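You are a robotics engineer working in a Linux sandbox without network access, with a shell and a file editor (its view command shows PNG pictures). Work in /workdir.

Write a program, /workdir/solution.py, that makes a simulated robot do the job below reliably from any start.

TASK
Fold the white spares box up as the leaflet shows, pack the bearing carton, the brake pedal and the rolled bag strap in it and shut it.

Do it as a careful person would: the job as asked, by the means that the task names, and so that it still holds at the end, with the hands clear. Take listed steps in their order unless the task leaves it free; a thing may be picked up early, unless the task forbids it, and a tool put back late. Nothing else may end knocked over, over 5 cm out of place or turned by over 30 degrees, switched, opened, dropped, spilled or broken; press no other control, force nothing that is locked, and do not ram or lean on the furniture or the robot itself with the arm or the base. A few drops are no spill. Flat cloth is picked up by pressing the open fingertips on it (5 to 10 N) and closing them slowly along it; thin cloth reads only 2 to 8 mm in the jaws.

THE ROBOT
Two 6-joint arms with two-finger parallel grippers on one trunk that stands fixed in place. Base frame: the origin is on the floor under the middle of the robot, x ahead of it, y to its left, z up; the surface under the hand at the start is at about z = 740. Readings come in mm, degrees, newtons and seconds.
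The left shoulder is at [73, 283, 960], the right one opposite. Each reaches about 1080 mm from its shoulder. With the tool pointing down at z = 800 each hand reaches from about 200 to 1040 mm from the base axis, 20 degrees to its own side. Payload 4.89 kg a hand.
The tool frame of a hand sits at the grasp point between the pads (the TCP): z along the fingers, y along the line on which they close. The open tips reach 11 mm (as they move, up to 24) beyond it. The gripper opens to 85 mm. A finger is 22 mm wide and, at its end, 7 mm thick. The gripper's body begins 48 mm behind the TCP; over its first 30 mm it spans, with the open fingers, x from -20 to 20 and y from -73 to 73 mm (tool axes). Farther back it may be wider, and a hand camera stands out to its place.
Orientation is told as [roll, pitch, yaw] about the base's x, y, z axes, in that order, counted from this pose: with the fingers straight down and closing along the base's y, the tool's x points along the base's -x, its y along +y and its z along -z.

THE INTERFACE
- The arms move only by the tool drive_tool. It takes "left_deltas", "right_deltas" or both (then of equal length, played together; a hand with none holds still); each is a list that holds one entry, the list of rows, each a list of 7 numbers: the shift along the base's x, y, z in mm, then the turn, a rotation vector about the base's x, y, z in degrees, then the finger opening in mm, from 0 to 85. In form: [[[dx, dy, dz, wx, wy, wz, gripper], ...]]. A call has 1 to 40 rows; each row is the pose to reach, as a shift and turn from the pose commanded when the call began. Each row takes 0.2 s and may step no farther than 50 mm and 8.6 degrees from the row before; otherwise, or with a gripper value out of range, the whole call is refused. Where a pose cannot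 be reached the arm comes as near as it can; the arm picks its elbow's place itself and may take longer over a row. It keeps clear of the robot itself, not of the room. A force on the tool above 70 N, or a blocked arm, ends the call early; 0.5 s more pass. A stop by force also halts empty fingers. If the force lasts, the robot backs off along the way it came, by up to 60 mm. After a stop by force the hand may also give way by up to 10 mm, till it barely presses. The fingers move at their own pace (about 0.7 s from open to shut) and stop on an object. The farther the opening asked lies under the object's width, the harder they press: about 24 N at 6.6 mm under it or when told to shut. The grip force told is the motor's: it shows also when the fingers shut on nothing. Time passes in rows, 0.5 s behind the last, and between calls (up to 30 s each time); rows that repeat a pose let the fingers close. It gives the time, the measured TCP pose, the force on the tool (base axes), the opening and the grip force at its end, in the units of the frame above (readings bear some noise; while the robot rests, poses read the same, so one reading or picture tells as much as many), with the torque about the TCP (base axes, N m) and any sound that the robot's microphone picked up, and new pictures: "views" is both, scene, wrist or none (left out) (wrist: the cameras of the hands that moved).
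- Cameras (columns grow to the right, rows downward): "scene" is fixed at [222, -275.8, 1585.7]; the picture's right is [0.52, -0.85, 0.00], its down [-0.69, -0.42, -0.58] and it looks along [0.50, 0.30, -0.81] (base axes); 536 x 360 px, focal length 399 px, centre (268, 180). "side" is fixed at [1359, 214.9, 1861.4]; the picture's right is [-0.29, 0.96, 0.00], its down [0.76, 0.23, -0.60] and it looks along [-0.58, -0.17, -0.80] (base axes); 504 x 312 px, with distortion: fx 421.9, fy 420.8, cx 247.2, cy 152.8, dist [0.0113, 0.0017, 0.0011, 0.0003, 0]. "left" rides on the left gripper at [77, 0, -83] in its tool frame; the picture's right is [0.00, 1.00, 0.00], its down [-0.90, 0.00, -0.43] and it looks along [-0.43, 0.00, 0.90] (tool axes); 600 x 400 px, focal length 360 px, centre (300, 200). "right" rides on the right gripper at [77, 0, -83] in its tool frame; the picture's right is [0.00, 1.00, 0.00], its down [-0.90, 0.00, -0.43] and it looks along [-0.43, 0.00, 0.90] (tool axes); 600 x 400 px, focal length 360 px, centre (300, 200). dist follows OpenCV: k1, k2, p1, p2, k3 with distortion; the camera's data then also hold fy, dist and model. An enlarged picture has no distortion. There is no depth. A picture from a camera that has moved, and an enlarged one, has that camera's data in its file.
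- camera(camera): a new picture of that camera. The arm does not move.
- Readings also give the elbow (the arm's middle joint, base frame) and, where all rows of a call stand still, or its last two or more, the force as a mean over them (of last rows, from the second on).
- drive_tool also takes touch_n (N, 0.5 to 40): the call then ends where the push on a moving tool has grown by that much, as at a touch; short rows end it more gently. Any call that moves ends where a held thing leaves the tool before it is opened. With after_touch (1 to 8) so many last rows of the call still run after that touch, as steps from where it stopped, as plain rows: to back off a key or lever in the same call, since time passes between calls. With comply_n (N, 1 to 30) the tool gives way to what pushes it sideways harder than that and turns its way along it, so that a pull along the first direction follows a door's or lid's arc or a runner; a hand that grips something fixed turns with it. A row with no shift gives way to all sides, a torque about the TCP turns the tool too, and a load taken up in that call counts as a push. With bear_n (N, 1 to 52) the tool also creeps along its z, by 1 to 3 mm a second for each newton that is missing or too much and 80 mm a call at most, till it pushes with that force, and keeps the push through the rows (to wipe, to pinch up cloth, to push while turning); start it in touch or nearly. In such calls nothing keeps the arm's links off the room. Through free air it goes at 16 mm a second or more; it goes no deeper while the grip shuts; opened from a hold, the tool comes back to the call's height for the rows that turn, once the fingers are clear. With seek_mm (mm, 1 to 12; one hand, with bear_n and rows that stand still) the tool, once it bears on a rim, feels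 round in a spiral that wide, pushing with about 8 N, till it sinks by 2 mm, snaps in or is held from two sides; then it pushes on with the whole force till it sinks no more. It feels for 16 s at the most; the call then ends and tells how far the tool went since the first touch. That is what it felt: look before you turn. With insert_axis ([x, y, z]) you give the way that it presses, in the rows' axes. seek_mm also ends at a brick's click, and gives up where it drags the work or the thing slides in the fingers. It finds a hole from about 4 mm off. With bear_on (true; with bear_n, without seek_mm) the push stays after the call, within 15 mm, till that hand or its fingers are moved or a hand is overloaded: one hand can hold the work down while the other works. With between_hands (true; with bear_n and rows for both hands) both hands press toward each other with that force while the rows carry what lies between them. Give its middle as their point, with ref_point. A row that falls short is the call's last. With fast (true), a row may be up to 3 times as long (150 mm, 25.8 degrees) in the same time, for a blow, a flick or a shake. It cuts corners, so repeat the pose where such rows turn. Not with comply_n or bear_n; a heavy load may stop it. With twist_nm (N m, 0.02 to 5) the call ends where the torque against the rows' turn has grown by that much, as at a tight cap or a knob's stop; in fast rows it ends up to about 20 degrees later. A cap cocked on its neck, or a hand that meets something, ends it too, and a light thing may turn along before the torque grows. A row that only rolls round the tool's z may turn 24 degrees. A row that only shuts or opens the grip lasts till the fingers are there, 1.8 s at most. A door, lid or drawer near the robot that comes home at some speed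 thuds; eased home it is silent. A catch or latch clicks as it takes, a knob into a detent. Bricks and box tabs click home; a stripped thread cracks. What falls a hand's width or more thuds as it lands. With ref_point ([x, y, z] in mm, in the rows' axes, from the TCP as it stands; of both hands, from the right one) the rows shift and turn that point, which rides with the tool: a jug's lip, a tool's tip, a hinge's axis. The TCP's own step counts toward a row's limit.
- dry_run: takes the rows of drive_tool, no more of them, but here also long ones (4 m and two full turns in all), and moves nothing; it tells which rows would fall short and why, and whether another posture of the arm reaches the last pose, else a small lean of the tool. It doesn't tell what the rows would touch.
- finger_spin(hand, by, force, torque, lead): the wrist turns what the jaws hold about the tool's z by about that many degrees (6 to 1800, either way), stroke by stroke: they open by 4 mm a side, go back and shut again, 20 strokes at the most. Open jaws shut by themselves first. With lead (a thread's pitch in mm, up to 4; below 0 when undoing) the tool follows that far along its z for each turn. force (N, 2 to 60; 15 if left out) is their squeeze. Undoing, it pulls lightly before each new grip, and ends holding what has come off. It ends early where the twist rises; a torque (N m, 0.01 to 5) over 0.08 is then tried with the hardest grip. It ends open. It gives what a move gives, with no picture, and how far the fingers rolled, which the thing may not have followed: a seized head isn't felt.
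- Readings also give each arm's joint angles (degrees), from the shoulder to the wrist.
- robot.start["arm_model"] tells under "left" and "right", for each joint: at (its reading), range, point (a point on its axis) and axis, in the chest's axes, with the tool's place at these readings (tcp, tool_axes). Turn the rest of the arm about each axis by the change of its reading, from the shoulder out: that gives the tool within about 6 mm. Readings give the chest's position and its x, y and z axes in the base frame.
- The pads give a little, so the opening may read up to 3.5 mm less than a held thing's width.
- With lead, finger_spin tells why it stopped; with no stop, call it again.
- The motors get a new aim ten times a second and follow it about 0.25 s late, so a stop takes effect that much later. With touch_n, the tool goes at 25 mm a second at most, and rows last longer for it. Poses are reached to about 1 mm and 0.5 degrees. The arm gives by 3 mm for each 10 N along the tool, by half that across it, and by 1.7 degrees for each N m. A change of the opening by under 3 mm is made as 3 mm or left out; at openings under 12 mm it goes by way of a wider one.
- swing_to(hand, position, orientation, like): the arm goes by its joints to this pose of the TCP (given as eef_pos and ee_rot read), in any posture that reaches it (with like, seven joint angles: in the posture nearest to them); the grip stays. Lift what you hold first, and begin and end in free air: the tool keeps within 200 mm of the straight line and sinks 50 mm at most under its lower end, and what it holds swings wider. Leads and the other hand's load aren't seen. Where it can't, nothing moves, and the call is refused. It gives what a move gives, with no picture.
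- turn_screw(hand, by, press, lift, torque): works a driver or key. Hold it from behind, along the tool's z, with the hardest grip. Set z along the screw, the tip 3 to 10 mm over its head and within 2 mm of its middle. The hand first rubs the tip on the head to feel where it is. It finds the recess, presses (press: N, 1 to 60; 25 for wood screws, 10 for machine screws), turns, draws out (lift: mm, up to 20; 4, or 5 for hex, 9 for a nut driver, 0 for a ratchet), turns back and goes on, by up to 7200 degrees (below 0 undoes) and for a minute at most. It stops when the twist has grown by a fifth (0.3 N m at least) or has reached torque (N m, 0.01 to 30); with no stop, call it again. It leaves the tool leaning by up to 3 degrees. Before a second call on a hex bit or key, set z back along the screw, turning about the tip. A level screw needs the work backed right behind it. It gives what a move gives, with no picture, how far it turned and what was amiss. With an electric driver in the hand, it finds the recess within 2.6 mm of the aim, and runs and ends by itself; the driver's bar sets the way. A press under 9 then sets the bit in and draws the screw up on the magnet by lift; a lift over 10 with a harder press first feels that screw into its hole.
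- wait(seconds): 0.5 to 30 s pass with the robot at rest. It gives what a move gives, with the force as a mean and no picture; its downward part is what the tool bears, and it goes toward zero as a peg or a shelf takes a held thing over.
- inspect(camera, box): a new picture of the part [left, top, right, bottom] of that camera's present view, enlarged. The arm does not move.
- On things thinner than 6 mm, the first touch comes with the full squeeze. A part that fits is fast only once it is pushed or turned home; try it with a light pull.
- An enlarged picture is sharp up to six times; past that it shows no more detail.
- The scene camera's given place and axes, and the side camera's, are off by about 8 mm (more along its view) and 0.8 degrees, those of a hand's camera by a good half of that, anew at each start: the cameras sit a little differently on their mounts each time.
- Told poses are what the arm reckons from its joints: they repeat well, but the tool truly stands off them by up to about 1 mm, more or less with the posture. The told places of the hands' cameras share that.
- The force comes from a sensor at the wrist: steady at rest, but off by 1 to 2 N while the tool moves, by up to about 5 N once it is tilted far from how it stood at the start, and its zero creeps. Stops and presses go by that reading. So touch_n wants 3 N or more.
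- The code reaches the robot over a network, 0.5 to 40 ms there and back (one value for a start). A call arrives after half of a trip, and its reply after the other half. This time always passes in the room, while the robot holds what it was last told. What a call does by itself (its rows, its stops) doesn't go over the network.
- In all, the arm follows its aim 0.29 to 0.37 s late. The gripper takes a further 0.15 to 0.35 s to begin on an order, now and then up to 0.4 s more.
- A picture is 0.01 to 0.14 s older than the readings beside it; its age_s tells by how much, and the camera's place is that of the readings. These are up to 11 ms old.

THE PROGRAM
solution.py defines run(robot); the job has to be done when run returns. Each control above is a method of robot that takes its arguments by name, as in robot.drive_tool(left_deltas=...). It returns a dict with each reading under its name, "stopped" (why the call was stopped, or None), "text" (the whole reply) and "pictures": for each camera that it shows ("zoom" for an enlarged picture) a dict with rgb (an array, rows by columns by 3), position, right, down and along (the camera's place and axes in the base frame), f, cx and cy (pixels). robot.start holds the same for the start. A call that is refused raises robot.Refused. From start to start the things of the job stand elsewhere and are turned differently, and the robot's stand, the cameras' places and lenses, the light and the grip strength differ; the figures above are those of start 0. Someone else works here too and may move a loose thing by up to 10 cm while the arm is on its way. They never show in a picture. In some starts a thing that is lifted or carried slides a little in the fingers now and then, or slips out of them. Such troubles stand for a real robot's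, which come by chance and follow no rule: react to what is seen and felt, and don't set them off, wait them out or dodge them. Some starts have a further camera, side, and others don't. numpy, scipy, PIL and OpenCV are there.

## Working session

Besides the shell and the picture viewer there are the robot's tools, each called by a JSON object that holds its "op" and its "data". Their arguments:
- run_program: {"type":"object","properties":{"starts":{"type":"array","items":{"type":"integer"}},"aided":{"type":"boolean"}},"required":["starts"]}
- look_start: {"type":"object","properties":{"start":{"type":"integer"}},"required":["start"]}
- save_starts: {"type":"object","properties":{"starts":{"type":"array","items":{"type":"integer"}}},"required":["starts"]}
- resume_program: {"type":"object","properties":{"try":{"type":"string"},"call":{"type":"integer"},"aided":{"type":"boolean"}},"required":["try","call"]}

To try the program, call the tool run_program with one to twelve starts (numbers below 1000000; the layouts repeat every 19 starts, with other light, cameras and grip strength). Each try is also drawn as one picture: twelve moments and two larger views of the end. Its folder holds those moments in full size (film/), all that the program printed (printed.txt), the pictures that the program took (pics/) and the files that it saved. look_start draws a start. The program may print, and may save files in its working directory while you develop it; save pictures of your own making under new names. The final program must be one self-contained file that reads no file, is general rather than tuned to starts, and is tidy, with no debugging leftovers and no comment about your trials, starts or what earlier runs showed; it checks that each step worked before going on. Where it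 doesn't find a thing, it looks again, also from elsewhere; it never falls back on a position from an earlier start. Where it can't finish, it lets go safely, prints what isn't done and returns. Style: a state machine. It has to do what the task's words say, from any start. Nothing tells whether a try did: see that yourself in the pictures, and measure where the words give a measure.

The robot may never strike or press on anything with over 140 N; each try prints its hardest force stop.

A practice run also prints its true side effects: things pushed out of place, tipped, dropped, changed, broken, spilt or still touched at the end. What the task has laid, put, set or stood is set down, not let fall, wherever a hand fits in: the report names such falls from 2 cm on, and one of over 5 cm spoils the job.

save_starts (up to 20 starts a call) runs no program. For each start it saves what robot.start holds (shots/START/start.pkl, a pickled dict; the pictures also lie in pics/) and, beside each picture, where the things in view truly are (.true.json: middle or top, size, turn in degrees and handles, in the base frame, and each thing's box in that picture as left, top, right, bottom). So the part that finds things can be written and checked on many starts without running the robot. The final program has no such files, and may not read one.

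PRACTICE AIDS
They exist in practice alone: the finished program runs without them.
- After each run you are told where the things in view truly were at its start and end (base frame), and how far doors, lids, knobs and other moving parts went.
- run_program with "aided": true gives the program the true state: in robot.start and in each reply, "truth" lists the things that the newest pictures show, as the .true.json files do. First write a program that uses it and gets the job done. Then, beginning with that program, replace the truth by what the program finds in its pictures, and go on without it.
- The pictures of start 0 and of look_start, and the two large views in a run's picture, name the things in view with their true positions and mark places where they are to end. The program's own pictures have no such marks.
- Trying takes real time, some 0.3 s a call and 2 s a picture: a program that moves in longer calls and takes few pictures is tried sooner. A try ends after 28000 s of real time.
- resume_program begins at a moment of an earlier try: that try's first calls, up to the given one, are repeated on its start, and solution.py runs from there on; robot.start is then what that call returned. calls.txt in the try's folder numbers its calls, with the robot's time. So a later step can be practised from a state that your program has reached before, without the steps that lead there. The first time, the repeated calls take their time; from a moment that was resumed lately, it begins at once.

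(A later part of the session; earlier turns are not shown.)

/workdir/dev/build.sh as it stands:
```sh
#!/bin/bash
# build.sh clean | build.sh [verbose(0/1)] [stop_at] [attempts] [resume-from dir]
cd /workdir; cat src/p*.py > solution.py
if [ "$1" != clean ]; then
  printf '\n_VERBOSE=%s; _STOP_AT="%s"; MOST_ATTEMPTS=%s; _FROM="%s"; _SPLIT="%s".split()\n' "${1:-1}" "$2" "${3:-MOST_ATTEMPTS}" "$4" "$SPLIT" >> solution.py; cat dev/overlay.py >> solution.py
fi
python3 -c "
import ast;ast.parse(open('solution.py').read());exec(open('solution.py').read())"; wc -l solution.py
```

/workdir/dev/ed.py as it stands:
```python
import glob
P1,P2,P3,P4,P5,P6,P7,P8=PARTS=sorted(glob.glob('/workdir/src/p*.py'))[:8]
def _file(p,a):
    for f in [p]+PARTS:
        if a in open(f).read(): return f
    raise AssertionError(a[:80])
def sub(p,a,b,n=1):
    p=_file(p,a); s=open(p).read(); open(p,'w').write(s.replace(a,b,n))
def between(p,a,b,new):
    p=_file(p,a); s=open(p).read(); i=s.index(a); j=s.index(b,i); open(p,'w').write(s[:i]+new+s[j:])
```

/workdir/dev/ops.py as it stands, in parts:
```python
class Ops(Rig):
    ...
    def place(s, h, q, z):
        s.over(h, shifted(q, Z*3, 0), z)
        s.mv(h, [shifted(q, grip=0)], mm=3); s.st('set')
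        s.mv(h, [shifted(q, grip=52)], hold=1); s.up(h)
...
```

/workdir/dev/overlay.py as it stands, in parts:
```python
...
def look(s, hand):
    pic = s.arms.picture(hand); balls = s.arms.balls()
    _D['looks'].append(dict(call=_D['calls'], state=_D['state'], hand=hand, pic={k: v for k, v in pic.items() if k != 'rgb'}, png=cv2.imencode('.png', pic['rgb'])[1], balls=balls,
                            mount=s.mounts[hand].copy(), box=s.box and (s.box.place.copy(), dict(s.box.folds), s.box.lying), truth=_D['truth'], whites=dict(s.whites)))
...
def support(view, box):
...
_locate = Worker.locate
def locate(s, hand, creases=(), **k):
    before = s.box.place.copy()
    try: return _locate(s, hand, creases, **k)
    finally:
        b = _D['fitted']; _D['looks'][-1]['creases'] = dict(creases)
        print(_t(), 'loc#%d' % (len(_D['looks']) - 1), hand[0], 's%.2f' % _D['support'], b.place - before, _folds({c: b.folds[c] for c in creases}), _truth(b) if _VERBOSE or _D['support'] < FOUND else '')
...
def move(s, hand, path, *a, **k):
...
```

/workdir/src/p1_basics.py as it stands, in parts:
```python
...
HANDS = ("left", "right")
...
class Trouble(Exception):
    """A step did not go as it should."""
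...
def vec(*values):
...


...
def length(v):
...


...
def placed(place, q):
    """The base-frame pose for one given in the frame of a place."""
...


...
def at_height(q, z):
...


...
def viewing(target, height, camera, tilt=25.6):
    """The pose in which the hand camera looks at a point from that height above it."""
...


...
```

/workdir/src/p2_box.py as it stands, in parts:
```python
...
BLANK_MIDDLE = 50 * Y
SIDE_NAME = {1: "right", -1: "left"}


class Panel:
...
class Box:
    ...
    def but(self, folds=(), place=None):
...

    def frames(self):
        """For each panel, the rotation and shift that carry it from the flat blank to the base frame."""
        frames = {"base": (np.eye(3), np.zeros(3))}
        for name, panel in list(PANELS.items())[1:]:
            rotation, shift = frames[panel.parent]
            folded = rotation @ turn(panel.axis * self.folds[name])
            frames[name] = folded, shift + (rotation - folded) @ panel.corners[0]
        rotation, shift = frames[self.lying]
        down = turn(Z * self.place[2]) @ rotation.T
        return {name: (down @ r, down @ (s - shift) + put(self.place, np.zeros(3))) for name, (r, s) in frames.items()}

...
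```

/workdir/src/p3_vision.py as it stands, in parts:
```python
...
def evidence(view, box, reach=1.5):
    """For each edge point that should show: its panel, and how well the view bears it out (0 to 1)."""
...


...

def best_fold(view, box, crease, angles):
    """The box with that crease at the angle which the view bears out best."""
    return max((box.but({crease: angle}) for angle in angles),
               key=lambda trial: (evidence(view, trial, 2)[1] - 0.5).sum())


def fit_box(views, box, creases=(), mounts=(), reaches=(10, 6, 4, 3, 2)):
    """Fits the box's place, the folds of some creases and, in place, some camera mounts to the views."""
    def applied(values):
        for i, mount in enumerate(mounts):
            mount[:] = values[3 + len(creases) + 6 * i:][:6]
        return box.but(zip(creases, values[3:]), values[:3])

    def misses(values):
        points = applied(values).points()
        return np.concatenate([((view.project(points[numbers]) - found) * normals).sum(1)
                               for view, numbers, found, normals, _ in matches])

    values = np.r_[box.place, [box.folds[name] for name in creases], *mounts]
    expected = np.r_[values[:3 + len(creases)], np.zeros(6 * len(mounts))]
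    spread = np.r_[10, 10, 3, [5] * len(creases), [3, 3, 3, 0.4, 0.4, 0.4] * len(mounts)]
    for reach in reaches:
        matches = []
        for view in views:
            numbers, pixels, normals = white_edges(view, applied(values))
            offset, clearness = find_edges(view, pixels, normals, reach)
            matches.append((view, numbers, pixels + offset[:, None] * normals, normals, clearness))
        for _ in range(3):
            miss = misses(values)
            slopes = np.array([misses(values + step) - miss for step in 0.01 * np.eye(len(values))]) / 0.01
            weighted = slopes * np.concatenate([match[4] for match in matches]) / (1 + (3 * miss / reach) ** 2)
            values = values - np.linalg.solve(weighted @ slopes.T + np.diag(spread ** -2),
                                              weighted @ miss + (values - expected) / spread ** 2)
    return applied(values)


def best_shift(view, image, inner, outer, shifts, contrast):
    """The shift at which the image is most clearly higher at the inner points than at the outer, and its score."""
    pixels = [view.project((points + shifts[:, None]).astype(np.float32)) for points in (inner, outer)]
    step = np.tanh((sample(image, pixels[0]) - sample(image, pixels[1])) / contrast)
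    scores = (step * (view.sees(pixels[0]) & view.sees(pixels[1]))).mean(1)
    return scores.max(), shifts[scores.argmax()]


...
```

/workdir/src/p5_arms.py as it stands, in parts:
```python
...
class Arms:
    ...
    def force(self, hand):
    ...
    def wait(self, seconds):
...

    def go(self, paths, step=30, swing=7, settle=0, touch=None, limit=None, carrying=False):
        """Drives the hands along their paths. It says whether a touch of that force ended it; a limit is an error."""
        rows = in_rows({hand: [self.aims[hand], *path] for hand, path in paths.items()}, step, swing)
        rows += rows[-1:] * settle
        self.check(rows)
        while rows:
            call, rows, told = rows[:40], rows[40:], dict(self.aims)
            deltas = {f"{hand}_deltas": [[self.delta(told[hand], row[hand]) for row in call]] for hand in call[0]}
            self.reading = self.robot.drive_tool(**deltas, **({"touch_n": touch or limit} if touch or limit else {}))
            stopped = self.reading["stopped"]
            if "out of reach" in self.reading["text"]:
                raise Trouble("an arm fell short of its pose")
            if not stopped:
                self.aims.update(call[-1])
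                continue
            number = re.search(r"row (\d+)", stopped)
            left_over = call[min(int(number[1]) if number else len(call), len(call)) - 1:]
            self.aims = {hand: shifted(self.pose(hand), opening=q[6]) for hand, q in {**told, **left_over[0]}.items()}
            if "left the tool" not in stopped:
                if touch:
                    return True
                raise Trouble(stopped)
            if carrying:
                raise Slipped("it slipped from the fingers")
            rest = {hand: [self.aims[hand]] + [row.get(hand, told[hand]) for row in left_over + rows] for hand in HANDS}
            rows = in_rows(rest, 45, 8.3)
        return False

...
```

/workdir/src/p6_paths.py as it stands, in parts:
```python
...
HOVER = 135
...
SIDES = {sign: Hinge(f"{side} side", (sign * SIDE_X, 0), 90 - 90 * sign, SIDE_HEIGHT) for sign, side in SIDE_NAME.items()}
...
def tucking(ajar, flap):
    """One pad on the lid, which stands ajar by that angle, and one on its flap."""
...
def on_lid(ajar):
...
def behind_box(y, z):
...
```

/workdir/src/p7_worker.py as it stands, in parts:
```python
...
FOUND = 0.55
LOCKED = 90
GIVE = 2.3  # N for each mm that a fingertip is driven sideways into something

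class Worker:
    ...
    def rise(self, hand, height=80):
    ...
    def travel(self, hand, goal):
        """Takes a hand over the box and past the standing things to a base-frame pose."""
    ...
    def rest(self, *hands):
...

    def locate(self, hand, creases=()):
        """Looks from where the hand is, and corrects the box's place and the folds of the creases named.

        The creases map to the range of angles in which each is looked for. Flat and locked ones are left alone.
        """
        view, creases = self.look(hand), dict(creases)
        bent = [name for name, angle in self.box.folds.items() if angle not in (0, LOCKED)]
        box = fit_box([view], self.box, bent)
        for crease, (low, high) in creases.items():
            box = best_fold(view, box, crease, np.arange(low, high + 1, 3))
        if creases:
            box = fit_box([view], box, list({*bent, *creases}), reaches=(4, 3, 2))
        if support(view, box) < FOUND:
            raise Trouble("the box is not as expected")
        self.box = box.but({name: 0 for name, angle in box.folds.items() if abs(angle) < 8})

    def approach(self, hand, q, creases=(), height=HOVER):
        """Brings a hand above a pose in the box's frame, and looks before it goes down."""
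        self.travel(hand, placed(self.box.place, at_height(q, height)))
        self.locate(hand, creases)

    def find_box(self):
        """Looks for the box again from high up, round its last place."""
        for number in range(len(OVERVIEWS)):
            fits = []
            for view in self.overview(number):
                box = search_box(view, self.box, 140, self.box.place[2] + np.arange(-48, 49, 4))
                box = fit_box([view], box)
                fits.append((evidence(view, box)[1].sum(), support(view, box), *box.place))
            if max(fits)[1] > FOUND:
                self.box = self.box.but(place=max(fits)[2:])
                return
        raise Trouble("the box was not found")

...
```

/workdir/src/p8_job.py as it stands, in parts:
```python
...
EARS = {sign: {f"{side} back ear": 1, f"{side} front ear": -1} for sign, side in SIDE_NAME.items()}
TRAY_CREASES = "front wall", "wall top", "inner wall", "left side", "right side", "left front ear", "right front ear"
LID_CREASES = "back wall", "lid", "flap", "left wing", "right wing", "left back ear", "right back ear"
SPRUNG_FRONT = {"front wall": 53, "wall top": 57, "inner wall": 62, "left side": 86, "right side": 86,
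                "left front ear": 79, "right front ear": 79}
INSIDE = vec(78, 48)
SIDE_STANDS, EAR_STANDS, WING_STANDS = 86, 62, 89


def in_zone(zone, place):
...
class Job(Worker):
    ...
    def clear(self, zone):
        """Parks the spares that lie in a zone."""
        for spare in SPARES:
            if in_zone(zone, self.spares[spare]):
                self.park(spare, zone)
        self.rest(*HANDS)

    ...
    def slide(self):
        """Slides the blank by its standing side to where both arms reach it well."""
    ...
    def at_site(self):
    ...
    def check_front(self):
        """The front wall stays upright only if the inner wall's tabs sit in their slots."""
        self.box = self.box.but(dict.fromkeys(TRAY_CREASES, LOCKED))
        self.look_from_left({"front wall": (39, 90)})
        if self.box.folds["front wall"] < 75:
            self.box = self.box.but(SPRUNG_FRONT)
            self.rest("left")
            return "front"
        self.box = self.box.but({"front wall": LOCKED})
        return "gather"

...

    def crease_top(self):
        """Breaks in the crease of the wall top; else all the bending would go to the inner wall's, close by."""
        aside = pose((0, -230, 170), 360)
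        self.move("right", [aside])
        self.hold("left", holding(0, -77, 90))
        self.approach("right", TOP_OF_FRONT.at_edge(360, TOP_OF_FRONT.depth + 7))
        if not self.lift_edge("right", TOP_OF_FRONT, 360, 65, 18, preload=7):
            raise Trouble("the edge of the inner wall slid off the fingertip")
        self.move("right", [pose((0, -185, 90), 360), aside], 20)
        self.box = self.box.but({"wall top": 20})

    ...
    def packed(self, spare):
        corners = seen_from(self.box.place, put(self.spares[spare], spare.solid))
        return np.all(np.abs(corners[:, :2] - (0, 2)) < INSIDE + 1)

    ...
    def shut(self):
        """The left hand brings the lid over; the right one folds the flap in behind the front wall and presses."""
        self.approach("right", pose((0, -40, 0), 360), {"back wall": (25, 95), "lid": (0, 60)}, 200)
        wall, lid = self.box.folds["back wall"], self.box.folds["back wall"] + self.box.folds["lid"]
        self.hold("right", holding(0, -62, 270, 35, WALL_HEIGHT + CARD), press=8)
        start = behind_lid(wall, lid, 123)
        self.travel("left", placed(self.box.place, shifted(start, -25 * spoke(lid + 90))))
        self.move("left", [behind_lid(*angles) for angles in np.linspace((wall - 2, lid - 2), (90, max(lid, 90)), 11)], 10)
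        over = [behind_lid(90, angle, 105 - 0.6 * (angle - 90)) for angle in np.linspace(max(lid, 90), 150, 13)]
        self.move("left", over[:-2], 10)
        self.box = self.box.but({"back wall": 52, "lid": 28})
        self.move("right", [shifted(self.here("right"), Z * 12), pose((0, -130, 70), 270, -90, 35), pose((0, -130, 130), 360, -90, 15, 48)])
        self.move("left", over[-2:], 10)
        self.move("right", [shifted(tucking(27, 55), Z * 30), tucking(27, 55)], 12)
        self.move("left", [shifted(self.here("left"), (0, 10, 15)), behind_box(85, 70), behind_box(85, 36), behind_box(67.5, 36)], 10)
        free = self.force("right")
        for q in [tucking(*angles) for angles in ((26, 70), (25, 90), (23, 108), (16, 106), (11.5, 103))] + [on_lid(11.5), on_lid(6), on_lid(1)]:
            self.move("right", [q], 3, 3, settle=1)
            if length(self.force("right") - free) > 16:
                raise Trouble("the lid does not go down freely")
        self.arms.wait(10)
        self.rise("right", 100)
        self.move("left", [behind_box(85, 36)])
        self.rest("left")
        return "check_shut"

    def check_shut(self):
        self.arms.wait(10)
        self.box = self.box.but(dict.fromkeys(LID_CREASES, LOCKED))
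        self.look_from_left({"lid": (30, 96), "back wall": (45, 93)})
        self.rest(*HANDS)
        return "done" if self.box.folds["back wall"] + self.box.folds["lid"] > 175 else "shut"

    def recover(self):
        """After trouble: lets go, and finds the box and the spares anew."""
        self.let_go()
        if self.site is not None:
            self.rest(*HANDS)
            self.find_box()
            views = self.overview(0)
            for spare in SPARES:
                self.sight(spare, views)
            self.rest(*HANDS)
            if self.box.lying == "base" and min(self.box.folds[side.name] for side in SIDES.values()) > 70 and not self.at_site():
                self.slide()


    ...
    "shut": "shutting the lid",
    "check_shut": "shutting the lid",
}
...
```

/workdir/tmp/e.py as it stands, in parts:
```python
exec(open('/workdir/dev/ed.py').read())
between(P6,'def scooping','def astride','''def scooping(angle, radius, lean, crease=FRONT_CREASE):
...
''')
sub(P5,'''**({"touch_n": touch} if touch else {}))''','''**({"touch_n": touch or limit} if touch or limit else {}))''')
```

{"op": "resume_program", "data": {"try": "039_start3", "call": 178, "aided": true}}

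```text
start 3: the program ran to its end; ended at 553 s after 60 calls; force stops 0; side effects: none; picture: runs/040_start3/film.png
truly, at the start (base frame, mm): white spares box middle [567.0, 6.0, 741.0], turned -114.0 degrees; bearing carton middle [497.0, -271.0, 749.0], turned 175.0 degrees; white spares box inside top [569.0, 5.0, 743.0], turned -114.0 degrees; brake pedal middle [427.0, -191.0, 748.0], turned -164.0 degrees; rolled bag strap middle [717.0, 233.0, 749.0], turned -168.0 degrees; box leaflet middle [808.0, -327.0, 873.0], turned -127.0 degrees; white spares box left front ear middle [529.0, 147.0, 741.0], turned to -0.0 degrees (shut 90.0, open 0.0); white spares box left side middle [613.0, 110.0, 741.0], turned to 0.0 degrees (shut 90.0, open 0.0); white spares box right lid wing middle [687.0, -160.0, 741.0], turned to 0.0 degrees (shut 90.0, open 0.0); white spares box right back ear middle [603.0, -134.0, 741.0], turned to 0.0 degrees (shut 90.0, open 0.0); white spares box front wall middle [485.0, 42.0, 741.0], turned to -0.0 degrees (shut 90.0, open 0.0); white spares box wall top middle [462.0, 52.0, 741.0], turned to -0.0 degrees (shut 90.0, open 0.0); white spares box inner wall middle [438.0, 62.0, 741.0], turned to 0.0 degrees (shut 90.0, open 0.0); white spares box left back ear middle [694.0, 74.0, 741.0], turned to 0.0 degrees (shut 90.0, open 0.0); white spares box right side middle [521.0, -99.0, 741.0], turned to 0.0 degrees (shut 90.0, open 0.0); white spares box back wall middle [649.0, -30.0, 741.0], turned to -0.0 degrees (shut 90.0, open 0.0)
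truly, at the end (base frame, mm): white spares box middle [554.0, 11.0, 741.0], turned -56.0 degrees; bearing carton middle [497.0, -271.0, 749.0], turned 175.0 degrees; white spares box inside top [555.0, 12.0, 743.0], turned -56.0 degrees; brake pedal middle [566.0, -316.0, 748.0], turned -144.0 degrees; rolled bag strap middle [591.0, -232.0, 749.0], turned -162.0 degrees; white spares box left lid wing middle [640.0, 196.0, 742.0], turned to 0.0 degrees (shut 90.0, open 0.0); white spares box left side middle [502.0, 86.0, 764.0], turned to 90.5 degrees (shut 90.0, open 0.0); white spares box left back ear middle [572.0, 104.0, 764.0], turned to 79.6 degrees (shut 90.0, open 0.0); white spares box right front ear middle [537.0, -77.0, 764.0], turned to 89.6 degrees (shut 90.0, open 0.0); white spares box wall top middle [501.0, -25.0, 787.0], turned to 89.7 degrees (shut 90.0, open 0.0); box leaflet middle [808.0, -327.0, 873.0], turned -127.0 degrees; white spares box left front ear middle [466.0, 27.0, 764.0], turned to 89.6 degrees (shut 90.0, open 0.0); white spares box right side middle [605.0, -64.0, 764.0], turned to 90.5 degrees (shut 90.0, open 0.0); white spares box front wall middle [499.0, -27.0, 764.0], turned to 89.3 degrees (shut 90.0, open 0.0); white spares box inner wall middle [505.0, -23.0, 764.0], turned to 89.4 degrees (shut 90.0, open 0.0); white spares box back wall middle [627.0, 62.0, 742.0], turned to 0.0 degrees (shut 90.0, open 0.0)
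truly, parts that move: white spares box left front ear turns from 90 (shut) to 0 (open) degrees: -0 at the start, -69.3 to 153.4 on the way, 89.6 at the end; white spares box left side turns from 90 (shut) to 0 (open) degrees: 0 at the start, 0 to 157.8 on the way, 90.5 at the end; white spares box right lid wing turns from 90 (shut) to 0 (open) degrees: 0 at the start, 0 to 0.1 on the way, 0.1 at the end; white spares box right back ear turns from 90 (shut) to 0 (open) degrees: 0 at the start, -66.1 to 155.3 on the way, 80.2 at the end; white spares box front wall turns from 90 (shut) to 0 (open) degrees: -0 at the start, -0 to 90.6 on the way, 89.3 at the end; white spares box wall top turns from 90 (shut) to 0 (open) degrees: -0 at the start, -0 to 97.8 on the way, 89.7 at the end; white spares box inner wall turns from 90 (shut) to 0 (open) degrees: 0 at the start, -0.1 to 108.1 on the way, 89.4 at the end; white spares box left back ear turns from 90 (shut) to 0 (open) degrees: 0 at the start, -69.3 to 153.8 on the way, 79.6 at the end
[238 552] exit
```

```bash
cd /workdir; tail -4 runs/040_start3/log.txt | cut -c1-200; python3 - <<'E'
exec(open('dev/ed.py').read())
between(P7,'    def locate(self, hand, creases=()):','    def approach(','''    def locate(self, hand, creases=(), shapes=({},)):
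        """Looks from where the hand is, and corrects the box's place and the folds of the creases named.

        The shapes are sets of folds, of which the box may have any.
        """
        view = self.look(hand)
        box = max((match_box(view, self.box.but(folds), dict(creases)) for folds in shapes),
                  key=lambda box: support(view, box))
        if support(view, box) < FOUND:
            raise Trouble("the box is not as expected")
        self.box = box.but({name: 0 for name, angle in box.folds.items() if abs(angle) < 8})

''')
sub(P7,'''                box = fit_box([view], box)
''','''                box = match_box(view, box, {name: (angle - 30, angle + 30) for name, angle in box.bent().items()})
''')
sub(P7,'LOCKED = 90\n','')
sub(P2,'SIDE_NAME = {1: "right", -1: "left"}\n','SIDE_NAME = {1: "right", -1: "left"}\nLOCKED = 90\n')
sub(P2,'''    def frames(self):''','''    def bent(self):
        """The folds that may change: those that are neither flat nor locked."""
        return {name: angle for name, angle in self.folds.items() if angle not in (0, LOCKED)}

    def frames(self):''')
between(P3,'def best_fold(','def fit_box(','')
sub(P3,'def best_shift(','''def match_box(view, box, creases):
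    """Fits the box's place and bent creases to a view. The creases given map to a range of angles to search."""
    bent = box.bent()
    box = fit_box([view], box, bent)
    for crease, (low, high) in creases.items():
        box = max((box.but({crease: angle}) for angle in np.arange(low, high + 1, 3)),
                  key=lambda trial: (evidence(view, trial, 2)[1] - 0.5).sum())
    return fit_box([view], box, {**bent, **creases}, reaches=(4, 3, 2)) if creases else box


def best_shift(''')
between(P8,'        self.box = self.box.but(dict.fromkeys(TRAY_CREASES, LOCKED))\n','    def crease_top(','''        self.look_from_left({"front wall": (39, 90)}, (LOCKED_FRONT, SPRUNG_FRONT))
        if self.box.folds["front wall"] < 75:
            self.box = self.box.but(SPRUNG_FRONT)
            self.rest("left")
            return "front"
        self.box = self.box.but(LOCKED_FRONT)
        return "gather"

    def look_from_left(self, creases, shapes):
        """Looks at the whole box aslant, which shows how high its parts stand."""
        self.rise("right")
        self.rest(*HANDS)
        self.travel("left", placed(self.box.place, viewing(vec(-50, 20, 0), 270, 180, 38)))
        self.locate("left", creases, shapes)

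''')
between(P8,'TRAY_CREASES =','INSIDE =','''SPRUNG_FRONT = {"front wall": 53, "wall top": 57, "inner wall": 62,
                "left side": 86, "right side": 86, "left front ear": 79, "right front ear": 79}
SPRUNG_LID = {"back wall": 52, "lid": 52, "flap": 55,
              "left wing": 98, "right wing": 98, "left back ear": 80, "right back ear": 80}
LOCKED_FRONT, LOCKED_LID = dict.fromkeys(SPRUNG_FRONT, LOCKED), dict.fromkeys(SPRUNG_LID, LOCKED)
''')
between(P8,'    def check_shut(self):','    def recover(','''    def check_shut(self):
        self.arms.wait(10)
        self.look_from_left({"back wall": (39, 90), "lid": (30, 96)}, (LOCKED_LID, SPRUNG_LID))
        self.rest("left")
        ajar = 180 - self.box.folds["back wall"] - self.box.folds["lid"]
        return "done" if ajar < 6 else "press_lid" if ajar < 25 else "shut"

    def press_lid(self):
        """Presses home a lid whose flap is tucked in but part way."""
        self.travel("right", placed(self.box.place, at_height(on_lid(12), HOVER)))
        self.lower_lid([on_lid(ajar) for ajar in (25, 18, 12, 6, 1)])
        return "check_shut"

''')
sub(P8,'''        free = self.force("right")
        for q in [tucking(*angles) for angles in ((26, 70), (25, 90), (23, 108), (16, 106), (11.5, 103))] + [on_lid(11.5), on_lid(6), on_lid(1)]:
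            self.move("right", [q], 3, 3, settle=1)
            if length(self.force("right") - free) > 16:
                raise Trouble("the lid does not go down freely")
        self.arms.wait(10)
        self.rise("right", 100)
        self.move("left", [behind_box(85, 36)])
        self.rest("left")
        return "check_shut"
''','''        tuck = [tucking(*angles) for angles in ((26, 70), (25, 90), (23, 108), (16, 106), (11.5, 103))]
        self.lower_lid(tuck + [on_lid(ajar) for ajar in (11.5, 6, 1)])
        self.move("left", [behind_box(85, 36)])
        return "check_shut"

    def lower_lid(self, path):
        free = self.force("right")
        for q in path:
            self.move("right", [q], 3, 3, settle=1)
            if length(self.force("right") - free) > 16:
                raise Trouble("the lid does not go down freely")
        self.box = self.box.but(LOCKED_LID)
        self.arms.wait(10)
        self.rise("right", 100)
''')
sub(P8,'''    "check_shut": "shutting the lid",''','''    "press_lid": "shutting the lid",
    "check_shut": "shutting the lid",''')
sub(P8,'''            if self.box.lying == "base" and min(self.box.folds[side.name] for side in SIDES.values()) > 70 and not self.at_site():
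                self.slide()
''','''            sides_up = min(self.box.folds[side.name] for side in SIDES.values()) > 70
            if sides_up and self.box.lying == "base" and self.box.folds["lid"] < 15 and not self.at_site():
                self.slide()
''')
sub(P8,'''        """Parks the spares that lie in a zone."""
        for spare in SPARES:
            if in_zone(zone, self.spares[spare]):
''','''        """Parks the spares that lie in a zone and are not packed."""
        for spare in SPARES:
            if in_zone(zone, self.spares[spare]) and not self.packed(spare):
''')
sub(P8,'''        return np.all(np.abs(corners[:, :2] - (0, 2)) < INSIDE + 1)''','''        return self.box.folds["front wall"] == LOCKED and np.all(np.abs(corners[:, :2] - (0, 2)) < INSIDE + 1)''')
sub(P5,'touch=None, limit=None, carrying','touch=None, carrying')
sub(P5,'It says whether a touch of that force ended it; a limit is an error.','It says whether a touch of that force ended the move.')
sub(P5,'**({"touch_n": touch or limit} if touch or limit else {})','**({"touch_n": touch} if touch else {})')
s=open('dev/overlay.py').read()
s=s.replace('''def locate(s, hand, creases=(), **k):
    before = s.box.place.copy()
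    try: return _locate(s, hand, creases, **k)''','''def locate(s, hand, creases=(), *a):
    before = s.box.place.copy()
    try: return _locate(s, hand, creases, *a)''')
open('dev/overlay.py','w').write(s)
E
dev/build.sh 1 "" 3
```

```text
[235 547] loc#5 l s0.94 [0.3 1.7 0.1] fw89 | true d[-0.3 -0.6] yaw-0.6 fw89 iw89 lbe80 lfe90 ls90 rbe80 rfe90 wt90
[236 548] ===== check_front -> gather cpu0
[238 552] ===== gather -> back_wall cpu0
exit 
1785 solution.py
```

{"op": "run_program", "data": {"starts": [6,7,8,9,10,11], "aided": true}}

```text
start 6: the program ran to its end; ended at 1011 s after 439 calls; force stops 0; side effects: none; picture: runs/041_start6/film.png
truly, at the start (base frame, mm): white spares box middle [603.0, 81.0, 742.0], turned -154.0 degrees; bearing carton middle [686.0, -223.0, 749.0], turned -109.0 degrees; white spares box inside top [604.0, 80.0, 743.0], turned -154.0 degrees; brake pedal middle [501.0, -125.0, 748.0], turned -5.0 degrees; rolled bag strap middle [951.0, 100.0, 749.0], turned 118.0 degrees; white spares box inner wall middle [542.0, 208.0, 742.0], turned to 0.0 degrees (shut 90.0, open 0.0); white spares box wall top middle [553.0, 185.0, 742.0], turned to 0.0 degrees (shut 90.0, open 0.0); white spares box front wall middle [564.0, 162.0, 742.0], turned to -0.1 degrees (shut 90.0, open 0.0); white spares box right lid wing middle [587.0, -122.0, 742.0], turned to 0.0 degrees (shut 90.0, open 0.0); white spares box lid flap middle [714.0, -146.0, 742.0], turned to -0.0 degrees (shut 90.0, open 0.0); white spares box right front ear middle [461.0, 114.0, 742.0], turned to -0.0 degrees (shut 90.0, open 0.0); white spares box lid middle [679.0, -74.0, 742.0], turned to 0.1 degrees (shut 90.0, open 0.0); white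 spares box left front ear middle [665.0, 214.0, 742.0], turned to -0.0 degrees (shut 90.0, open 0.0); white spares box right back ear middle [540.0, -48.0, 742.0], turned to 0.0 degrees (shut 90.0, open 0.0); white spares box right side middle [501.0, 31.0, 742.0], turned to -0.0 degrees (shut 90.0, open 0.0); white spares box back wall middle [643.0, 1.0, 742.0], turned to -0.0 degrees (shut 90.0, open 0.0)
truly, at the end (base frame, mm): white spares box middle [556.0, -2.0, 741.0], turned -55.0 degrees; bearing carton middle [589.0, -41.0, 752.0], turned 34.0 degrees; white spares box inside top [557.0, -1.0, 743.0], turned -55.0 degrees; brake pedal middle [560.0, -1.0, 751.0], turned 34.0 degrees; rolled bag strap middle [531.0, 41.0, 752.0], turned 122.0 degrees; white spares box right front ear middle [540.0, -90.0, 764.0], turned to 89.6 degrees (shut 90.0, open 0.0); white spares box left lid wing middle [511.0, 70.0, 771.0], turned to 98.5 degrees (shut 90.0, open 0.0); white spares box left side middle [504.0, 73.0, 764.0], turned to 90.2 degrees (shut 90.0, open 0.0); white spares box left back ear middle [570.0, 88.0, 764.0], turned to 89.4 degrees (shut 90.0, open 0.0); white spares box wall top middle [504.0, -39.0, 787.0], turned to 86.3 degrees (shut 90.0, open 0.0); white spares box front wall middle [501.0, -40.0, 764.0], turned to 89.3 degrees (shut 90.0, open 0.0); white spares box right side middle [609.0, -77.0, 764.0], turned to 89.1 degrees (shut 90.0, open 0.0); white spares box right lid wing middle [608.0, -69.0, 771.0], turned to 98.1 degrees (shut 90.0, open 0.0); white spares box lid flap middle [511.0, -34.0, 770.0], turned to 87.4 degrees (shut 90.0, open 0.0); white spares box inner wall middle [507.0, -36.0, 765.0], turned to 92.8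 degrees (shut 90.0, open 0.0); white spares box left front ear middle [468.0, 13.0, 764.0], turned to 89.6 degrees (shut 90.0, open 0.0)
truly, parts that move: white spares box inner wall turns from 90 (shut) to 0 (open) degrees: 0 at the start, -0.2 to 109.8 on the way, 92.8 at the end; white spares box wall top turns from 90 (shut) to 0 (open) degrees: 0 at the start, 0 to 97.6 on the way, 86.3 at the end; white spares box front wall turns from 90 (shut) to 0 (open) degrees: -0.1 at the start, -0.1 to 90.6 on the way, 89.3 at the end; white spares box right lid wing turns from 90 (shut) to 0 (open) degrees: 0 at the start, 0 to 164.5 on the way, 98.1 at the end; white spares box lid flap turns from 90 (shut) to 0 (open) degrees: -0 at the start, -0 to 102.9 on the way, 87.4 at the end; white spares box right front ear turns from 90 (shut) to 0 (open) degrees: -0 at the start, -69.2 to 151 on the way, 89.6 at the end; white spares box lid turns from 90 (shut) to 0 (open) degrees: 0.1 at the start, -0.4 to 92 on the way, 91.9 at the end; white spares box left front ear turns from 90 (shut) to 0 (open) degrees: -0 at the start, -68.3 to 153.1 on the way, 89.6 at the end
[439 1011] The box is folded, packed and shut.

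start 7: the program ran to its end; ended at 1055 s after 438 calls; force stops 0; side effects: none; picture: runs/041_start7/film.png
truly, at the start (base frame, mm): white spares box middle [749.0, -16.0, 741.0], turned -148.0 degrees; bearing carton middle [550.0, -53.0, 749.0], turned -99.0 degrees; white spares box inside top [750.0, -17.0, 743.0], turned -148.0 degrees; brake pedal middle [575.0, -135.0, 748.0], turned 45.0 degrees; rolled bag strap middle [1015.0, 161.0, 749.0], turned -20.0 degrees; white spares box right lid wing middle [753.0, -220.0, 741.0], turned to 0.0 degrees (shut 90.0, open 0.0); white spares box right back ear middle [698.0, -151.0, 741.0], turned to 0.0 degrees (shut 90.0, open 0.0); white spares box lid middle [840.0, -163.0, 741.0], turned to -0.0 degrees (shut 90.0, open 0.0); white spares box right side middle [652.0, -76.0, 741.0], turned to 0.0 degrees (shut 90.0, open 0.0); white spares box lid flap middle [881.0, -231.0, 741.0], turned to 0.0 degrees (shut 90.0, open 0.0); white spares box back wall middle [796.0, -92.0, 741.0], turned to -0.0 degrees (shut 90.0, open 0.0); white spares box inner wall middle [675.0, 104.0, 741.0], turned to 0.0 degrees (shut 90.0, open 0.0); white spares box left lid wing middle [929.0, -111.0, 741.0], turned to 0.0 degrees (shut 90.0, open 0.0); white spares box right front ear middle [604.0, 2.0, 741.0], turned to -0.0 degrees (shut 90.0, open 0.0); white spares box wall top middle [688.0, 82.0, 741.0], turned to -0.0 degrees (shut 90.0, open 0.0); white spares box left back ear middle [892.0, -32.0, 741.0], turned to 0.0 degrees (shut 90.0, open 0.0)
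truly, at the end (base frame, mm): white spares box middle [572.0, -38.0, 741.0], turned -55.0 degrees; bearing carton middle [607.0, -77.0, 752.0], turned -145.0 degrees; white spares box inside top [573.0, -37.0, 743.0], turned -55.0 degrees; rolled bag strap middle [548.0, 6.0, 752.0], turned -16.0 degrees; white spares box right front ear middle [556.0, -126.0, 764.0], turned to 89.6 degrees (shut 90.0, open 0.0); white spares box wall top middle [520.0, -74.0, 787.0], turned to 87.2 degrees (shut 90.0, open 0.0); white spares box front wall middle [517.0, -76.0, 764.0], turned to 89.3 degrees (shut 90.0, open 0.0); white spares box lid flap middle [527.0, -69.0, 771.0], turned to 87.5 degrees (shut 90.0, open 0.0); white spares box inner wall middle [523.0, -72.0, 765.0], turned to 91.9 degrees (shut 90.0, open 0.0); white spares box right side middle [624.0, -113.0, 764.0], turned to 89.1 degrees (shut 90.0, open 0.0); white spares box right lid wing middle [623.0, -105.0, 771.0], turned to 97.9 degrees (shut 90.0, open 0.0); white spares box left lid wing middle [527.0, 34.0, 771.0], turned to 97.3 degrees (shut 90.0, open 0.0); white spares box left side middle [520.0, 38.0, 764.0], turned to 90.0 degrees (shut 90.0, open 0.0); white spares box left back ear middle [587.0, 53.0, 764.0], turned to 89.4 degrees (shut 90.0, open 0.0); white spares box lid middle [578.0, -34.0, 788.0], turned to 91.8 degrees (shut 90.0, open 0.0); white spares box left front ear middle [484.0, -22.0, 764.0], turned to 89.6 degrees (shut 90.0, open 0.0)
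truly, parts that move: white spares box right lid wing turns from 90 (shut) to 0 (open) degrees: 0 at the start, 0 to 164.9 on the way, 97.9 at the end; white spares box right back ear turns from 90 (shut) to 0 (open) degrees: 0 at the start, -68.3 to 153.6 on the way, 89.3 at the end; white spares box lid turns from 90 (shut) to 0 (open) degrees: -0 at the start, -0.3 to 91.8 on the way, 91.8 at the end; white spares box right side turns from 90 (shut) to 0 (open) degrees: 0 at the start, 0 to 157.5 on the way, 89.1 at the end; white spares box lid flap turns from 90 (shut) to 0 (open) degrees: 0 at the start, 0 to 101 on the way, 87.5 at the end; white spares box back wall turns from 90 (shut) to 0 (open) degrees: -0 at the start, -0.9 to 90.6 on the way, 87.1 at the end; white spares box inner wall turns from 90 (shut) to 0 (open) degrees: 0 at the start, -0.4 to 109.4 on the way, 91.9 at the end; white spares box left lid wing turns from 90 (shut) to 0 (open) degrees: 0 at the start, 0 to 163.7 on the way, 97.3 at the end
[438 1055] The box is folded, packed and shut.

start 8: the program ran to its end; ended at 1022 s after 425 calls; force stops 0; side effects: none; picture: runs/041_start8/film.png
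truly, at the start (base frame, mm): white spares box middle [696.0, 166.0, 742.0], turned -144.0 degrees; bearing carton middle [592.0, -138.0, 749.0], turned -23.0 degrees; white spares box inside top [698.0, 165.0, 743.0], turned -144.0 degrees; brake pedal middle [479.0, 74.0, 748.0], turned 23.0 degrees; rolled bag strap middle [900.0, 293.0, 749.0], turned 65.0 degrees; white spares box inner wall middle [613.0, 280.0, 742.0], turned to 0.0 degrees (shut 90.0, open 0.0); white spares box wall top middle [628.0, 259.0, 742.0], turned to 0.0 degrees (shut 90.0, open 0.0); white spares box front wall middle [644.0, 238.0, 742.0], turned to -0.1 degrees (shut 90.0, open 0.0); white spares box right front ear middle [550.0, 173.0, 742.0], turned to -0.0 degrees (shut 90.0, open 0.0); white spares box right back ear middle [657.0, 28.0, 742.0], turned to 0.0 degrees (shut 90.0, open 0.0); white spares box right lid wing middle [717.0, -37.0, 742.0], turned to 0.0 degrees (shut 90.0, open 0.0); white spares box left front ear middle [734.0, 308.0, 742.0], turned to -0.0 degrees (shut 90.0, open 0.0); white spares box right side middle [604.0, 99.0, 742.0], turned to -0.0 degrees (shut 90.0, open 0.0); white spares box left side middle [789.0, 234.0, 742.0], turned to -0.0 degrees (shut 90.0, open 0.0); white spares box lid middle [799.0, 27.0, 742.0], turned to 0.1 degrees (shut 90.0, open 0.0); white spares box back wall middle [749.0, 94.0, 742.0], turned to -0.0 degrees (shut 90.0, open 0.0)
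truly, at the end (base frame, mm): white spares box middle [547.0, 16.0, 741.0], turned -55.0 degrees; bearing carton middle [583.0, -22.0, 752.0], turned 34.0 degrees; white spares box inside top [549.0, 17.0, 743.0], turned -55.0 degrees; brake pedal middle [553.0, 18.0, 751.0], turned 35.0 degrees; rolled bag strap middle [524.0, 61.0, 752.0], turned 70.0 degrees; white spares box left lid wing middle [503.0, 88.0, 770.0], turned to 98.7 degrees (shut 90.0, open 0.0); white spares box left side middle [495.0, 91.0, 764.0], turned to 90.1 degrees (shut 90.0, open 0.0); white spares box left back ear middle [562.0, 107.0, 764.0], turned to 89.4 degrees (shut 90.0, open 0.0); white spares box right front ear middle [531.0, -72.0, 764.0], turned to 89.6 degrees (shut 90.0, open 0.0); white spares box wall top middle [495.0, -20.0, 787.0], turned to 87.4 degrees (shut 90.0, open 0.0); white spares box left front ear middle [459.0, 32.0, 764.0], turned to 89.6 degrees (shut 90.0, open 0.0); white spares box lid middle [553.0, 20.0, 786.0], turned to 93.1 degrees (shut 90.0, open 0.0); white spares box back wall middle [603.0, 55.0, 764.0], turned to 87.2 degrees (shut 90.0, open 0.0); white spares box right side middle [600.0, -59.0, 764.0], turned to 89.2 degrees (shut 90.0, open 0.0); white spares box right lid wing middle [599.0, -51.0, 769.0], turned to 98.1 degrees (shut 90.0, open 0.0); white spares box front wall middle [492.0, -22.0, 764.0], turned to 89.3 degrees (shut 90.0, open 0.0)
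truly, parts that move: white spares box inner wall turns from 90 (shut) to 0 (open) degrees: 0 at the start, -0.2 to 108.4 on the way, 91.7 at the end; white spares box wall top turns from 90 (shut) to 0 (open) degrees: 0 at the start, -0.2 to 98.1 on the way, 87.4 at the end; white spares box front wall turns from 90 (shut) to 0 (open) degrees: -0.1 at the start, -0.1 to 90.6 on the way, 89.3 at the end; white spares box right front ear turns from 90 (shut) to 0 (open) degrees: -0 at the start, -69 to 152.6 on the way, 89.6 at the end; white spares box right back ear turns from 90 (shut) to 0 (open) degrees: 0 at the start, -68.9 to 152.8 on the way, 89.3 at the end; white spares box right lid wing turns from 90 (shut) to 0 (open) degrees: 0 at the start, 0 to 164 on the way, 98.1 at the end; white spares box left front ear turns from 90 (shut) to 0 (open) degrees: -0 at the start, -69.3 to 153.4 on the way, 89.6 at the end; white spares box right side turns from 90 (shut) to 0 (open) degrees: -0 at the start, -0 to 157.7 on the way, 89.2 at the end
[425 1022] The box is folded, packed and shut.

start 9: the program ran to its end; ended at 1003 s after 427 calls; force stops 0; side effects: none; picture: runs/041_start9/film.png
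truly, at the start (base frame, mm): white spares box middle [667.0, 21.0, 741.0], turned -120.0 degrees; bearing carton middle [401.0, -40.0, 749.0], turned 109.0 degrees; white spares box inside top [669.0, 20.0, 743.0], turned -120.0 degrees; brake pedal middle [677.0, -262.0, 748.0], turned -179.0 degrees; rolled bag strap middle [852.0, 116.0, 749.0], turned -82.0 degrees; white spares box left front ear middle [645.0, 166.0, 741.0], turned to -0.0 degrees (shut 90.0, open 0.0); white spares box right back ear middle [687.0, -122.0, 741.0], turned to 0.0 degrees (shut 90.0, open 0.0); white spares box left side middle [724.0, 120.0, 741.0], turned to 0.0 degrees (shut 90.0, open 0.0); white spares box right lid wing middle [768.0, -157.0, 742.0], turned to 0.0 degrees (shut 90.0, open 0.0); white spares box wall top middle [568.0, 79.0, 741.0], turned to -0.0 degrees (shut 90.0, open 0.0); white spares box right side middle [610.0, -78.0, 741.0], turned to 0.0 degrees (shut 90.0, open 0.0); white spares box front wall middle [590.0, 66.0, 741.0], turned to -0.0 degrees (shut 90.0, open 0.0); white spares box inner wall middle [546.0, 92.0, 741.0], turned to -0.0 degrees (shut 90.0, open 0.0); box leaflet middle [931.0, -244.0, 873.0], turned -137.0 degrees; white spares box left back ear middle [801.0, 76.0, 741.0], turned to 0.0 degrees (shut 90.0, open 0.0); white spares box back wall middle [745.0, -23.0, 741.0], turned to 0.0 degrees (shut 90.0, open 0.0)
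truly, at the end (base frame, mm): white spares box middle [557.0, -4.0, 741.0], turned -55.0 degrees; bearing carton middle [592.0, -43.0, 752.0], turned 34.0 degrees; white spares box inside top [558.0, -3.0, 743.0], turned -55.0 degrees; brake pedal middle [563.0, -3.0, 751.0], turned -146.0 degrees; rolled bag strap middle [534.0, 40.0, 752.0], turned -78.0 degrees; white spares box right front ear middle [541.0, -92.0, 764.0], turned to 89.6 degrees (shut 90.0, open 0.0); white spares box left lid wing middle [512.0, 68.0, 771.0], turned to 98.6 degrees (shut 90.0, open 0.0); white spares box left side middle [505.0, 71.0, 764.0], turned to 90.1 degrees (shut 90.0, open 0.0); white spares box left back ear middle [571.0, 86.0, 764.0], turned to 89.4 degrees (shut 90.0, open 0.0); white spares box wall top middle [505.0, -40.0, 787.0], turned to 89.1 degrees (shut 90.0, open 0.0); white spares box front wall middle [502.0, -42.0, 764.0], turned to 89.3 degrees (shut 90.0, open 0.0); white spares box right side middle [609.0, -79.0, 764.0], turned to 89.3 degrees (shut 90.0, open 0.0); white spares box right lid wing middle [609.0, -72.0, 771.0], turned to 96.2 degrees (shut 90.0, open 0.0); white spares box lid flap middle [512.0, -36.0, 770.0], turned to 87.4 degrees (shut 90.0, open 0.0); white spares box inner wall middle [508.0, -38.0, 764.0], turned to 90.0 degrees (shut 90.0, open 0.0); white spares box left front ear middle [469.0, 11.0, 764.0], turned to 89.6 degrees (shut 90.0, open 0.0)
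truly, parts that move: white spares box left front ear turns from 90 (shut) to 0 (open) degrees: -0 at the start, -66.4 to 153.1 on the way, 89.6 at the end; white spares box right back ear turns from 90 (shut) to 0 (open) degrees: 0 at the start, -70.6 to 154.2 on the way, 89.3 at the end; white spares box left side turns from 90 (shut) to 0 (open) degrees: 0 at the start, 0 to 156.9 on the way, 90.1 at the end; white spares box right lid wing turns from 90 (shut) to 0 (open) degrees: 0 at the start, 0 to 161.5 on the way, 96.2 at the end; white spares box wall top turns from 90 (shut) to 0 (open) degrees: -0 at the start, -0 to 98.1 on the way, 89.1 at the end; white spares box right side turns from 90 (shut) to 0 (open) degrees: 0 at the start, 0 to 158.1 on the way, 89.3 at the end; white spares box front wall turns from 90 (shut) to 0 (open) degrees: -0 at the start, -0 to 90.6 on the way, 89.3 at the end; white spares box inner wall turns from 90 (shut) to 0 (open) degrees: -0 at the start, -0.9 to 108.4 on the way, 90 at the end
[427 1003] The box is folded, packed and shut.

start 10: the program ran to its end; ended at 1033 s after 441 calls; force stops 0; side effects: none; picture: runs/041_start10/film.png
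truly, at the start (base frame, mm): white spares box middle [694.0, 29.0, 742.0], turned -157.0 degrees; bearing carton middle [552.0, -160.0, 749.0], turned 98.0 degrees; white spares box inside top [695.0, 28.0, 743.0], turned -157.0 degrees; brake pedal middle [460.0, -19.0, 748.0], turned 26.0 degrees; rolled bag strap middle [931.0, 73.0, 749.0], turned -11.0 degrees; white spares box inner wall middle [639.0, 158.0, 742.0], turned to 0.0 degrees (shut 90.0, open 0.0); white spares box left front ear middle [763.0, 159.0, 742.0], turned to -0.0 degrees (shut 90.0, open 0.0); white spares box wall top middle [649.0, 135.0, 742.0], turned to 0.0 degrees (shut 90.0, open 0.0); white spares box front wall middle [659.0, 111.0, 742.0], turned to -0.1 degrees (shut 90.0, open 0.0); white spares box right back ear middle [624.0, -97.0, 742.0], turned to 0.0 degrees (shut 90.0, open 0.0); white spares box right lid wing middle [668.0, -173.0, 742.0], turned to 0.0 degrees (shut 90.0, open 0.0); white spares box right side middle [589.0, -16.0, 742.0], turned to -0.0 degrees (shut 90.0, open 0.0); white spares box left side middle [799.0, 74.0, 742.0], turned to -0.0 degrees (shut 90.0, open 0.0); white spares box right front ear middle [553.0, 69.0, 742.0], turned to -0.0 degrees (shut 90.0, open 0.0); white spares box lid middle [763.0, -130.0, 742.0], turned to 0.1 degrees (shut 90.0, open 0.0); white spares box back wall middle [729.0, -53.0, 742.0], turned to -0.0 degrees (shut 90.0, open 0.0)
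truly, at the end (base frame, mm): white spares box middle [566.0, -23.0, 741.0], turned -56.0 degrees; white spares box inside top [567.0, -22.0, 743.0], turned -56.0 degrees; brake pedal middle [572.0, -20.0, 751.0], turned 32.0 degrees; rolled bag strap middle [543.0, 22.0, 752.0], turned -8.0 degrees; white spares box right front ear middle [549.0, -111.0, 764.0], turned to 89.6 degrees (shut 90.0, open 0.0); white spares box wall top middle [513.0, -59.0, 787.0], turned to 88.4 degrees (shut 90.0, open 0.0); white spares box front wall middle [511.0, -61.0, 764.0], turned to 89.3 degrees (shut 90.0, open 0.0); white spares box inner wall middle [517.0, -57.0, 765.0], turned to 90.7 degrees (shut 90.0, open 0.0); white spares box left side middle [514.0, 53.0, 764.0], turned to 90.2 degrees (shut 90.0, open 0.0); white spares box right side middle [618.0, -99.0, 764.0], turned to 89.5 degrees (shut 90.0, open 0.0); white spares box left lid wing middle [522.0, 50.0, 768.0], turned to 98.6 degrees (shut 90.0, open 0.0); white spares box lid flap middle [520.0, -54.0, 765.0], turned to 85.2 degrees (shut 90.0, open 0.0); white spares box left back ear middle [581.0, 67.0, 764.0], turned to 89.4 degrees (shut 90.0, open 0.0); white spares box right lid wing middle [618.0, -90.0, 768.0], turned to 98.7 degrees (shut 90.0, open 0.0); white spares box lid middle [572.0, -19.0, 785.0], turned to 94.4 degrees (shut 90.0, open 0.0); white spares box left front ear middle [478.0, -7.0, 764.0], turned to 89.6 degrees (shut 90.0, open 0.0)
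truly, parts that move: white spares box inner wall turns from 90 (shut) to 0 (open) degrees: 0 at the start, -0.2 to 108.2 on the way, 90.7 at the end; white spares box left front ear turns from 90 (shut) to 0 (open) degrees: -0 at the start, -68.3 to 154 on the way, 89.6 at the end; white spares box wall top turns from 90 (shut) to 0 (open) degrees: 0 at the start, 0 to 98.1 on the way, 88.4 at the end; white spares box front wall turns from 90 (shut) to 0 (open) degrees: -0.1 at the start, -0.1 to 90.6 on the way, 89.3 at the end; white spares box right back ear turns from 90 (shut) to 0 (open) degrees: 0 at the start, -67.7 to 155.2 on the way, 89.4 at the end; white spares box right lid wing turns from 90 (shut) to 0 (open) degrees: 0 at the start, 0 to 165.5 on the way, 98.7 at the end; white spares box right side turns from 90 (shut) to 0 (open) degrees: -0 at the start, -0 to 157.3 on the way, 89.5 at the end; white spares box left side turns from 90 (shut) to 0 (open) degrees: -0 at the start, -0 to 157.4 on the way, 90.2 at the end
[441 1033] The box is folded, packed and shut.

start 11: the program ran to its end; ended at 1020 s after 429 calls; force stops 0; side effects: none; picture: runs/041_start11/film.png
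truly, at the start (base frame, mm): white spares box middle [655.0, 122.0, 741.0], turned -111.0 degrees; bearing carton middle [536.0, -26.0, 749.0], turned -139.0 degrees; white spares box inside top [656.0, 122.0, 743.0], turned -111.0 degrees; brake pedal middle [690.0, -127.0, 748.0], turned 92.0 degrees; rolled bag strap middle [870.0, 278.0, 749.0], turned -140.0 degrees; white spares box left front ear middle [610.0, 262.0, 741.0], turned to -0.0 degrees (shut 90.0, open 0.0); white spares box inner wall middle [523.0, 172.0, 741.0], turned to 0.0 degrees (shut 90.0, open 0.0); white spares box right side middle [614.0, 16.0, 741.0], turned to 0.0 degrees (shut 90.0, open 0.0); white spares box wall top middle [547.0, 163.0, 741.0], turned to -0.0 degrees (shut 90.0, open 0.0); white spares box right front ear middle [528.0, 49.0, 741.0], turned to -0.0 degrees (shut 90.0, open 0.0); white spares box front wall middle [571.0, 154.0, 741.0], turned to -0.0 degrees (shut 90.0, open 0.0); white spares box left side middle [695.0, 229.0, 741.0], turned to 0.0 degrees (shut 90.0, open 0.0); white spares box right back ear middle [697.0, -16.0, 741.0], turned to 0.0 degrees (shut 90.0, open 0.0); white spares box right lid wing middle [782.0, -37.0, 741.0], turned to 0.0 degrees (shut 90.0, open 0.0)
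truly, at the end (base frame, mm): white spares box middle [558.0, -2.0, 741.0], turned -56.0 degrees; bearing carton middle [593.0, -38.0, 752.0], turned -146.0 degrees; white spares box inside top [559.0, -1.0, 743.0], turned -56.0 degrees; brake pedal middle [566.0, 2.0, 751.0], turned 34.0 degrees; rolled bag strap middle [538.0, 43.0, 752.0], turned -137.0 degrees; white spares box right front ear middle [541.0, -90.0, 764.0], turned to 89.6 degrees (shut 90.0, open 0.0); white spares box left lid wing middle [514.0, 70.0, 770.0], turned to 97.7 degrees (shut 90.0, open 0.0); white spares box left side middle [507.0, 73.0, 764.0], turned to 89.9 degrees (shut 90.0, open 0.0); white spares box left back ear middle [573.0, 88.0, 764.0], turned to 89.4 degrees (shut 90.0, open 0.0); white spares box wall top middle [505.0, -38.0, 787.0], turned to 89.2 degrees (shut 90.0, open 0.0); white spares box front wall middle [503.0, -40.0, 764.0], turned to 89.3 degrees (shut 90.0, open 0.0); white spares box right side middle [609.0, -78.0, 764.0], turned to 89.2 degrees (shut 90.0, open 0.0); white spares box right lid wing middle [609.0, -70.0, 770.0], turned to 97.3 degrees (shut 90.0, open 0.0); white spares box lid flap middle [512.0, -33.0, 769.0], turned to 86.9 degrees (shut 90.0, open 0.0); white spares box inner wall middle [508.0, -36.0, 764.0], turned to 89.9 degrees (shut 90.0, open 0.0); white spares box left front ear middle [470.0, 14.0, 764.0], turned to 89.6 degrees (shut 90.0, open 0.0)
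truly, parts that move: white spares box left front ear turns from 90 (shut) to 0 (open) degrees: -0 at the start, -68.2 to 153.5 on the way, 89.6 at the end; white spares box inner wall turns from 90 (shut) to 0 (open) degrees: 0 at the start, -0.3 to 108.9 on the way, 89.9 at the end; white spares box right side turns from 90 (shut) to 0 (open) degrees: 0 at the start, 0 to 157.4 on the way, 89.2 at the end; white spares box wall top turns from 90 (shut) to 0 (open) degrees: -0 at the start, -0.1 to 98.4 on the way, 89.2 at the end; white spares box right front ear turns from 90 (shut) to 0 (open) degrees: -0 at the start, -68.3 to 153.1 on the way, 89.6 at the end; white spares box front wall turns from 90 (shut) to 0 (open) degrees: -0 at the start, -0 to 90.7 on the way, 89.3 at the end; white spares box left side turns from 90 (shut) to 0 (open) degrees: 0 at the start, 0 to 157.4 on the way, 89.9 at the end; white spares box right back ear turns from 90 (shut) to 0 (open) degrees: 0 at the start, -68.3 to 152.9 on the way, 89.3 at the end
[429 1020] The box is folded, packed and shut.
```

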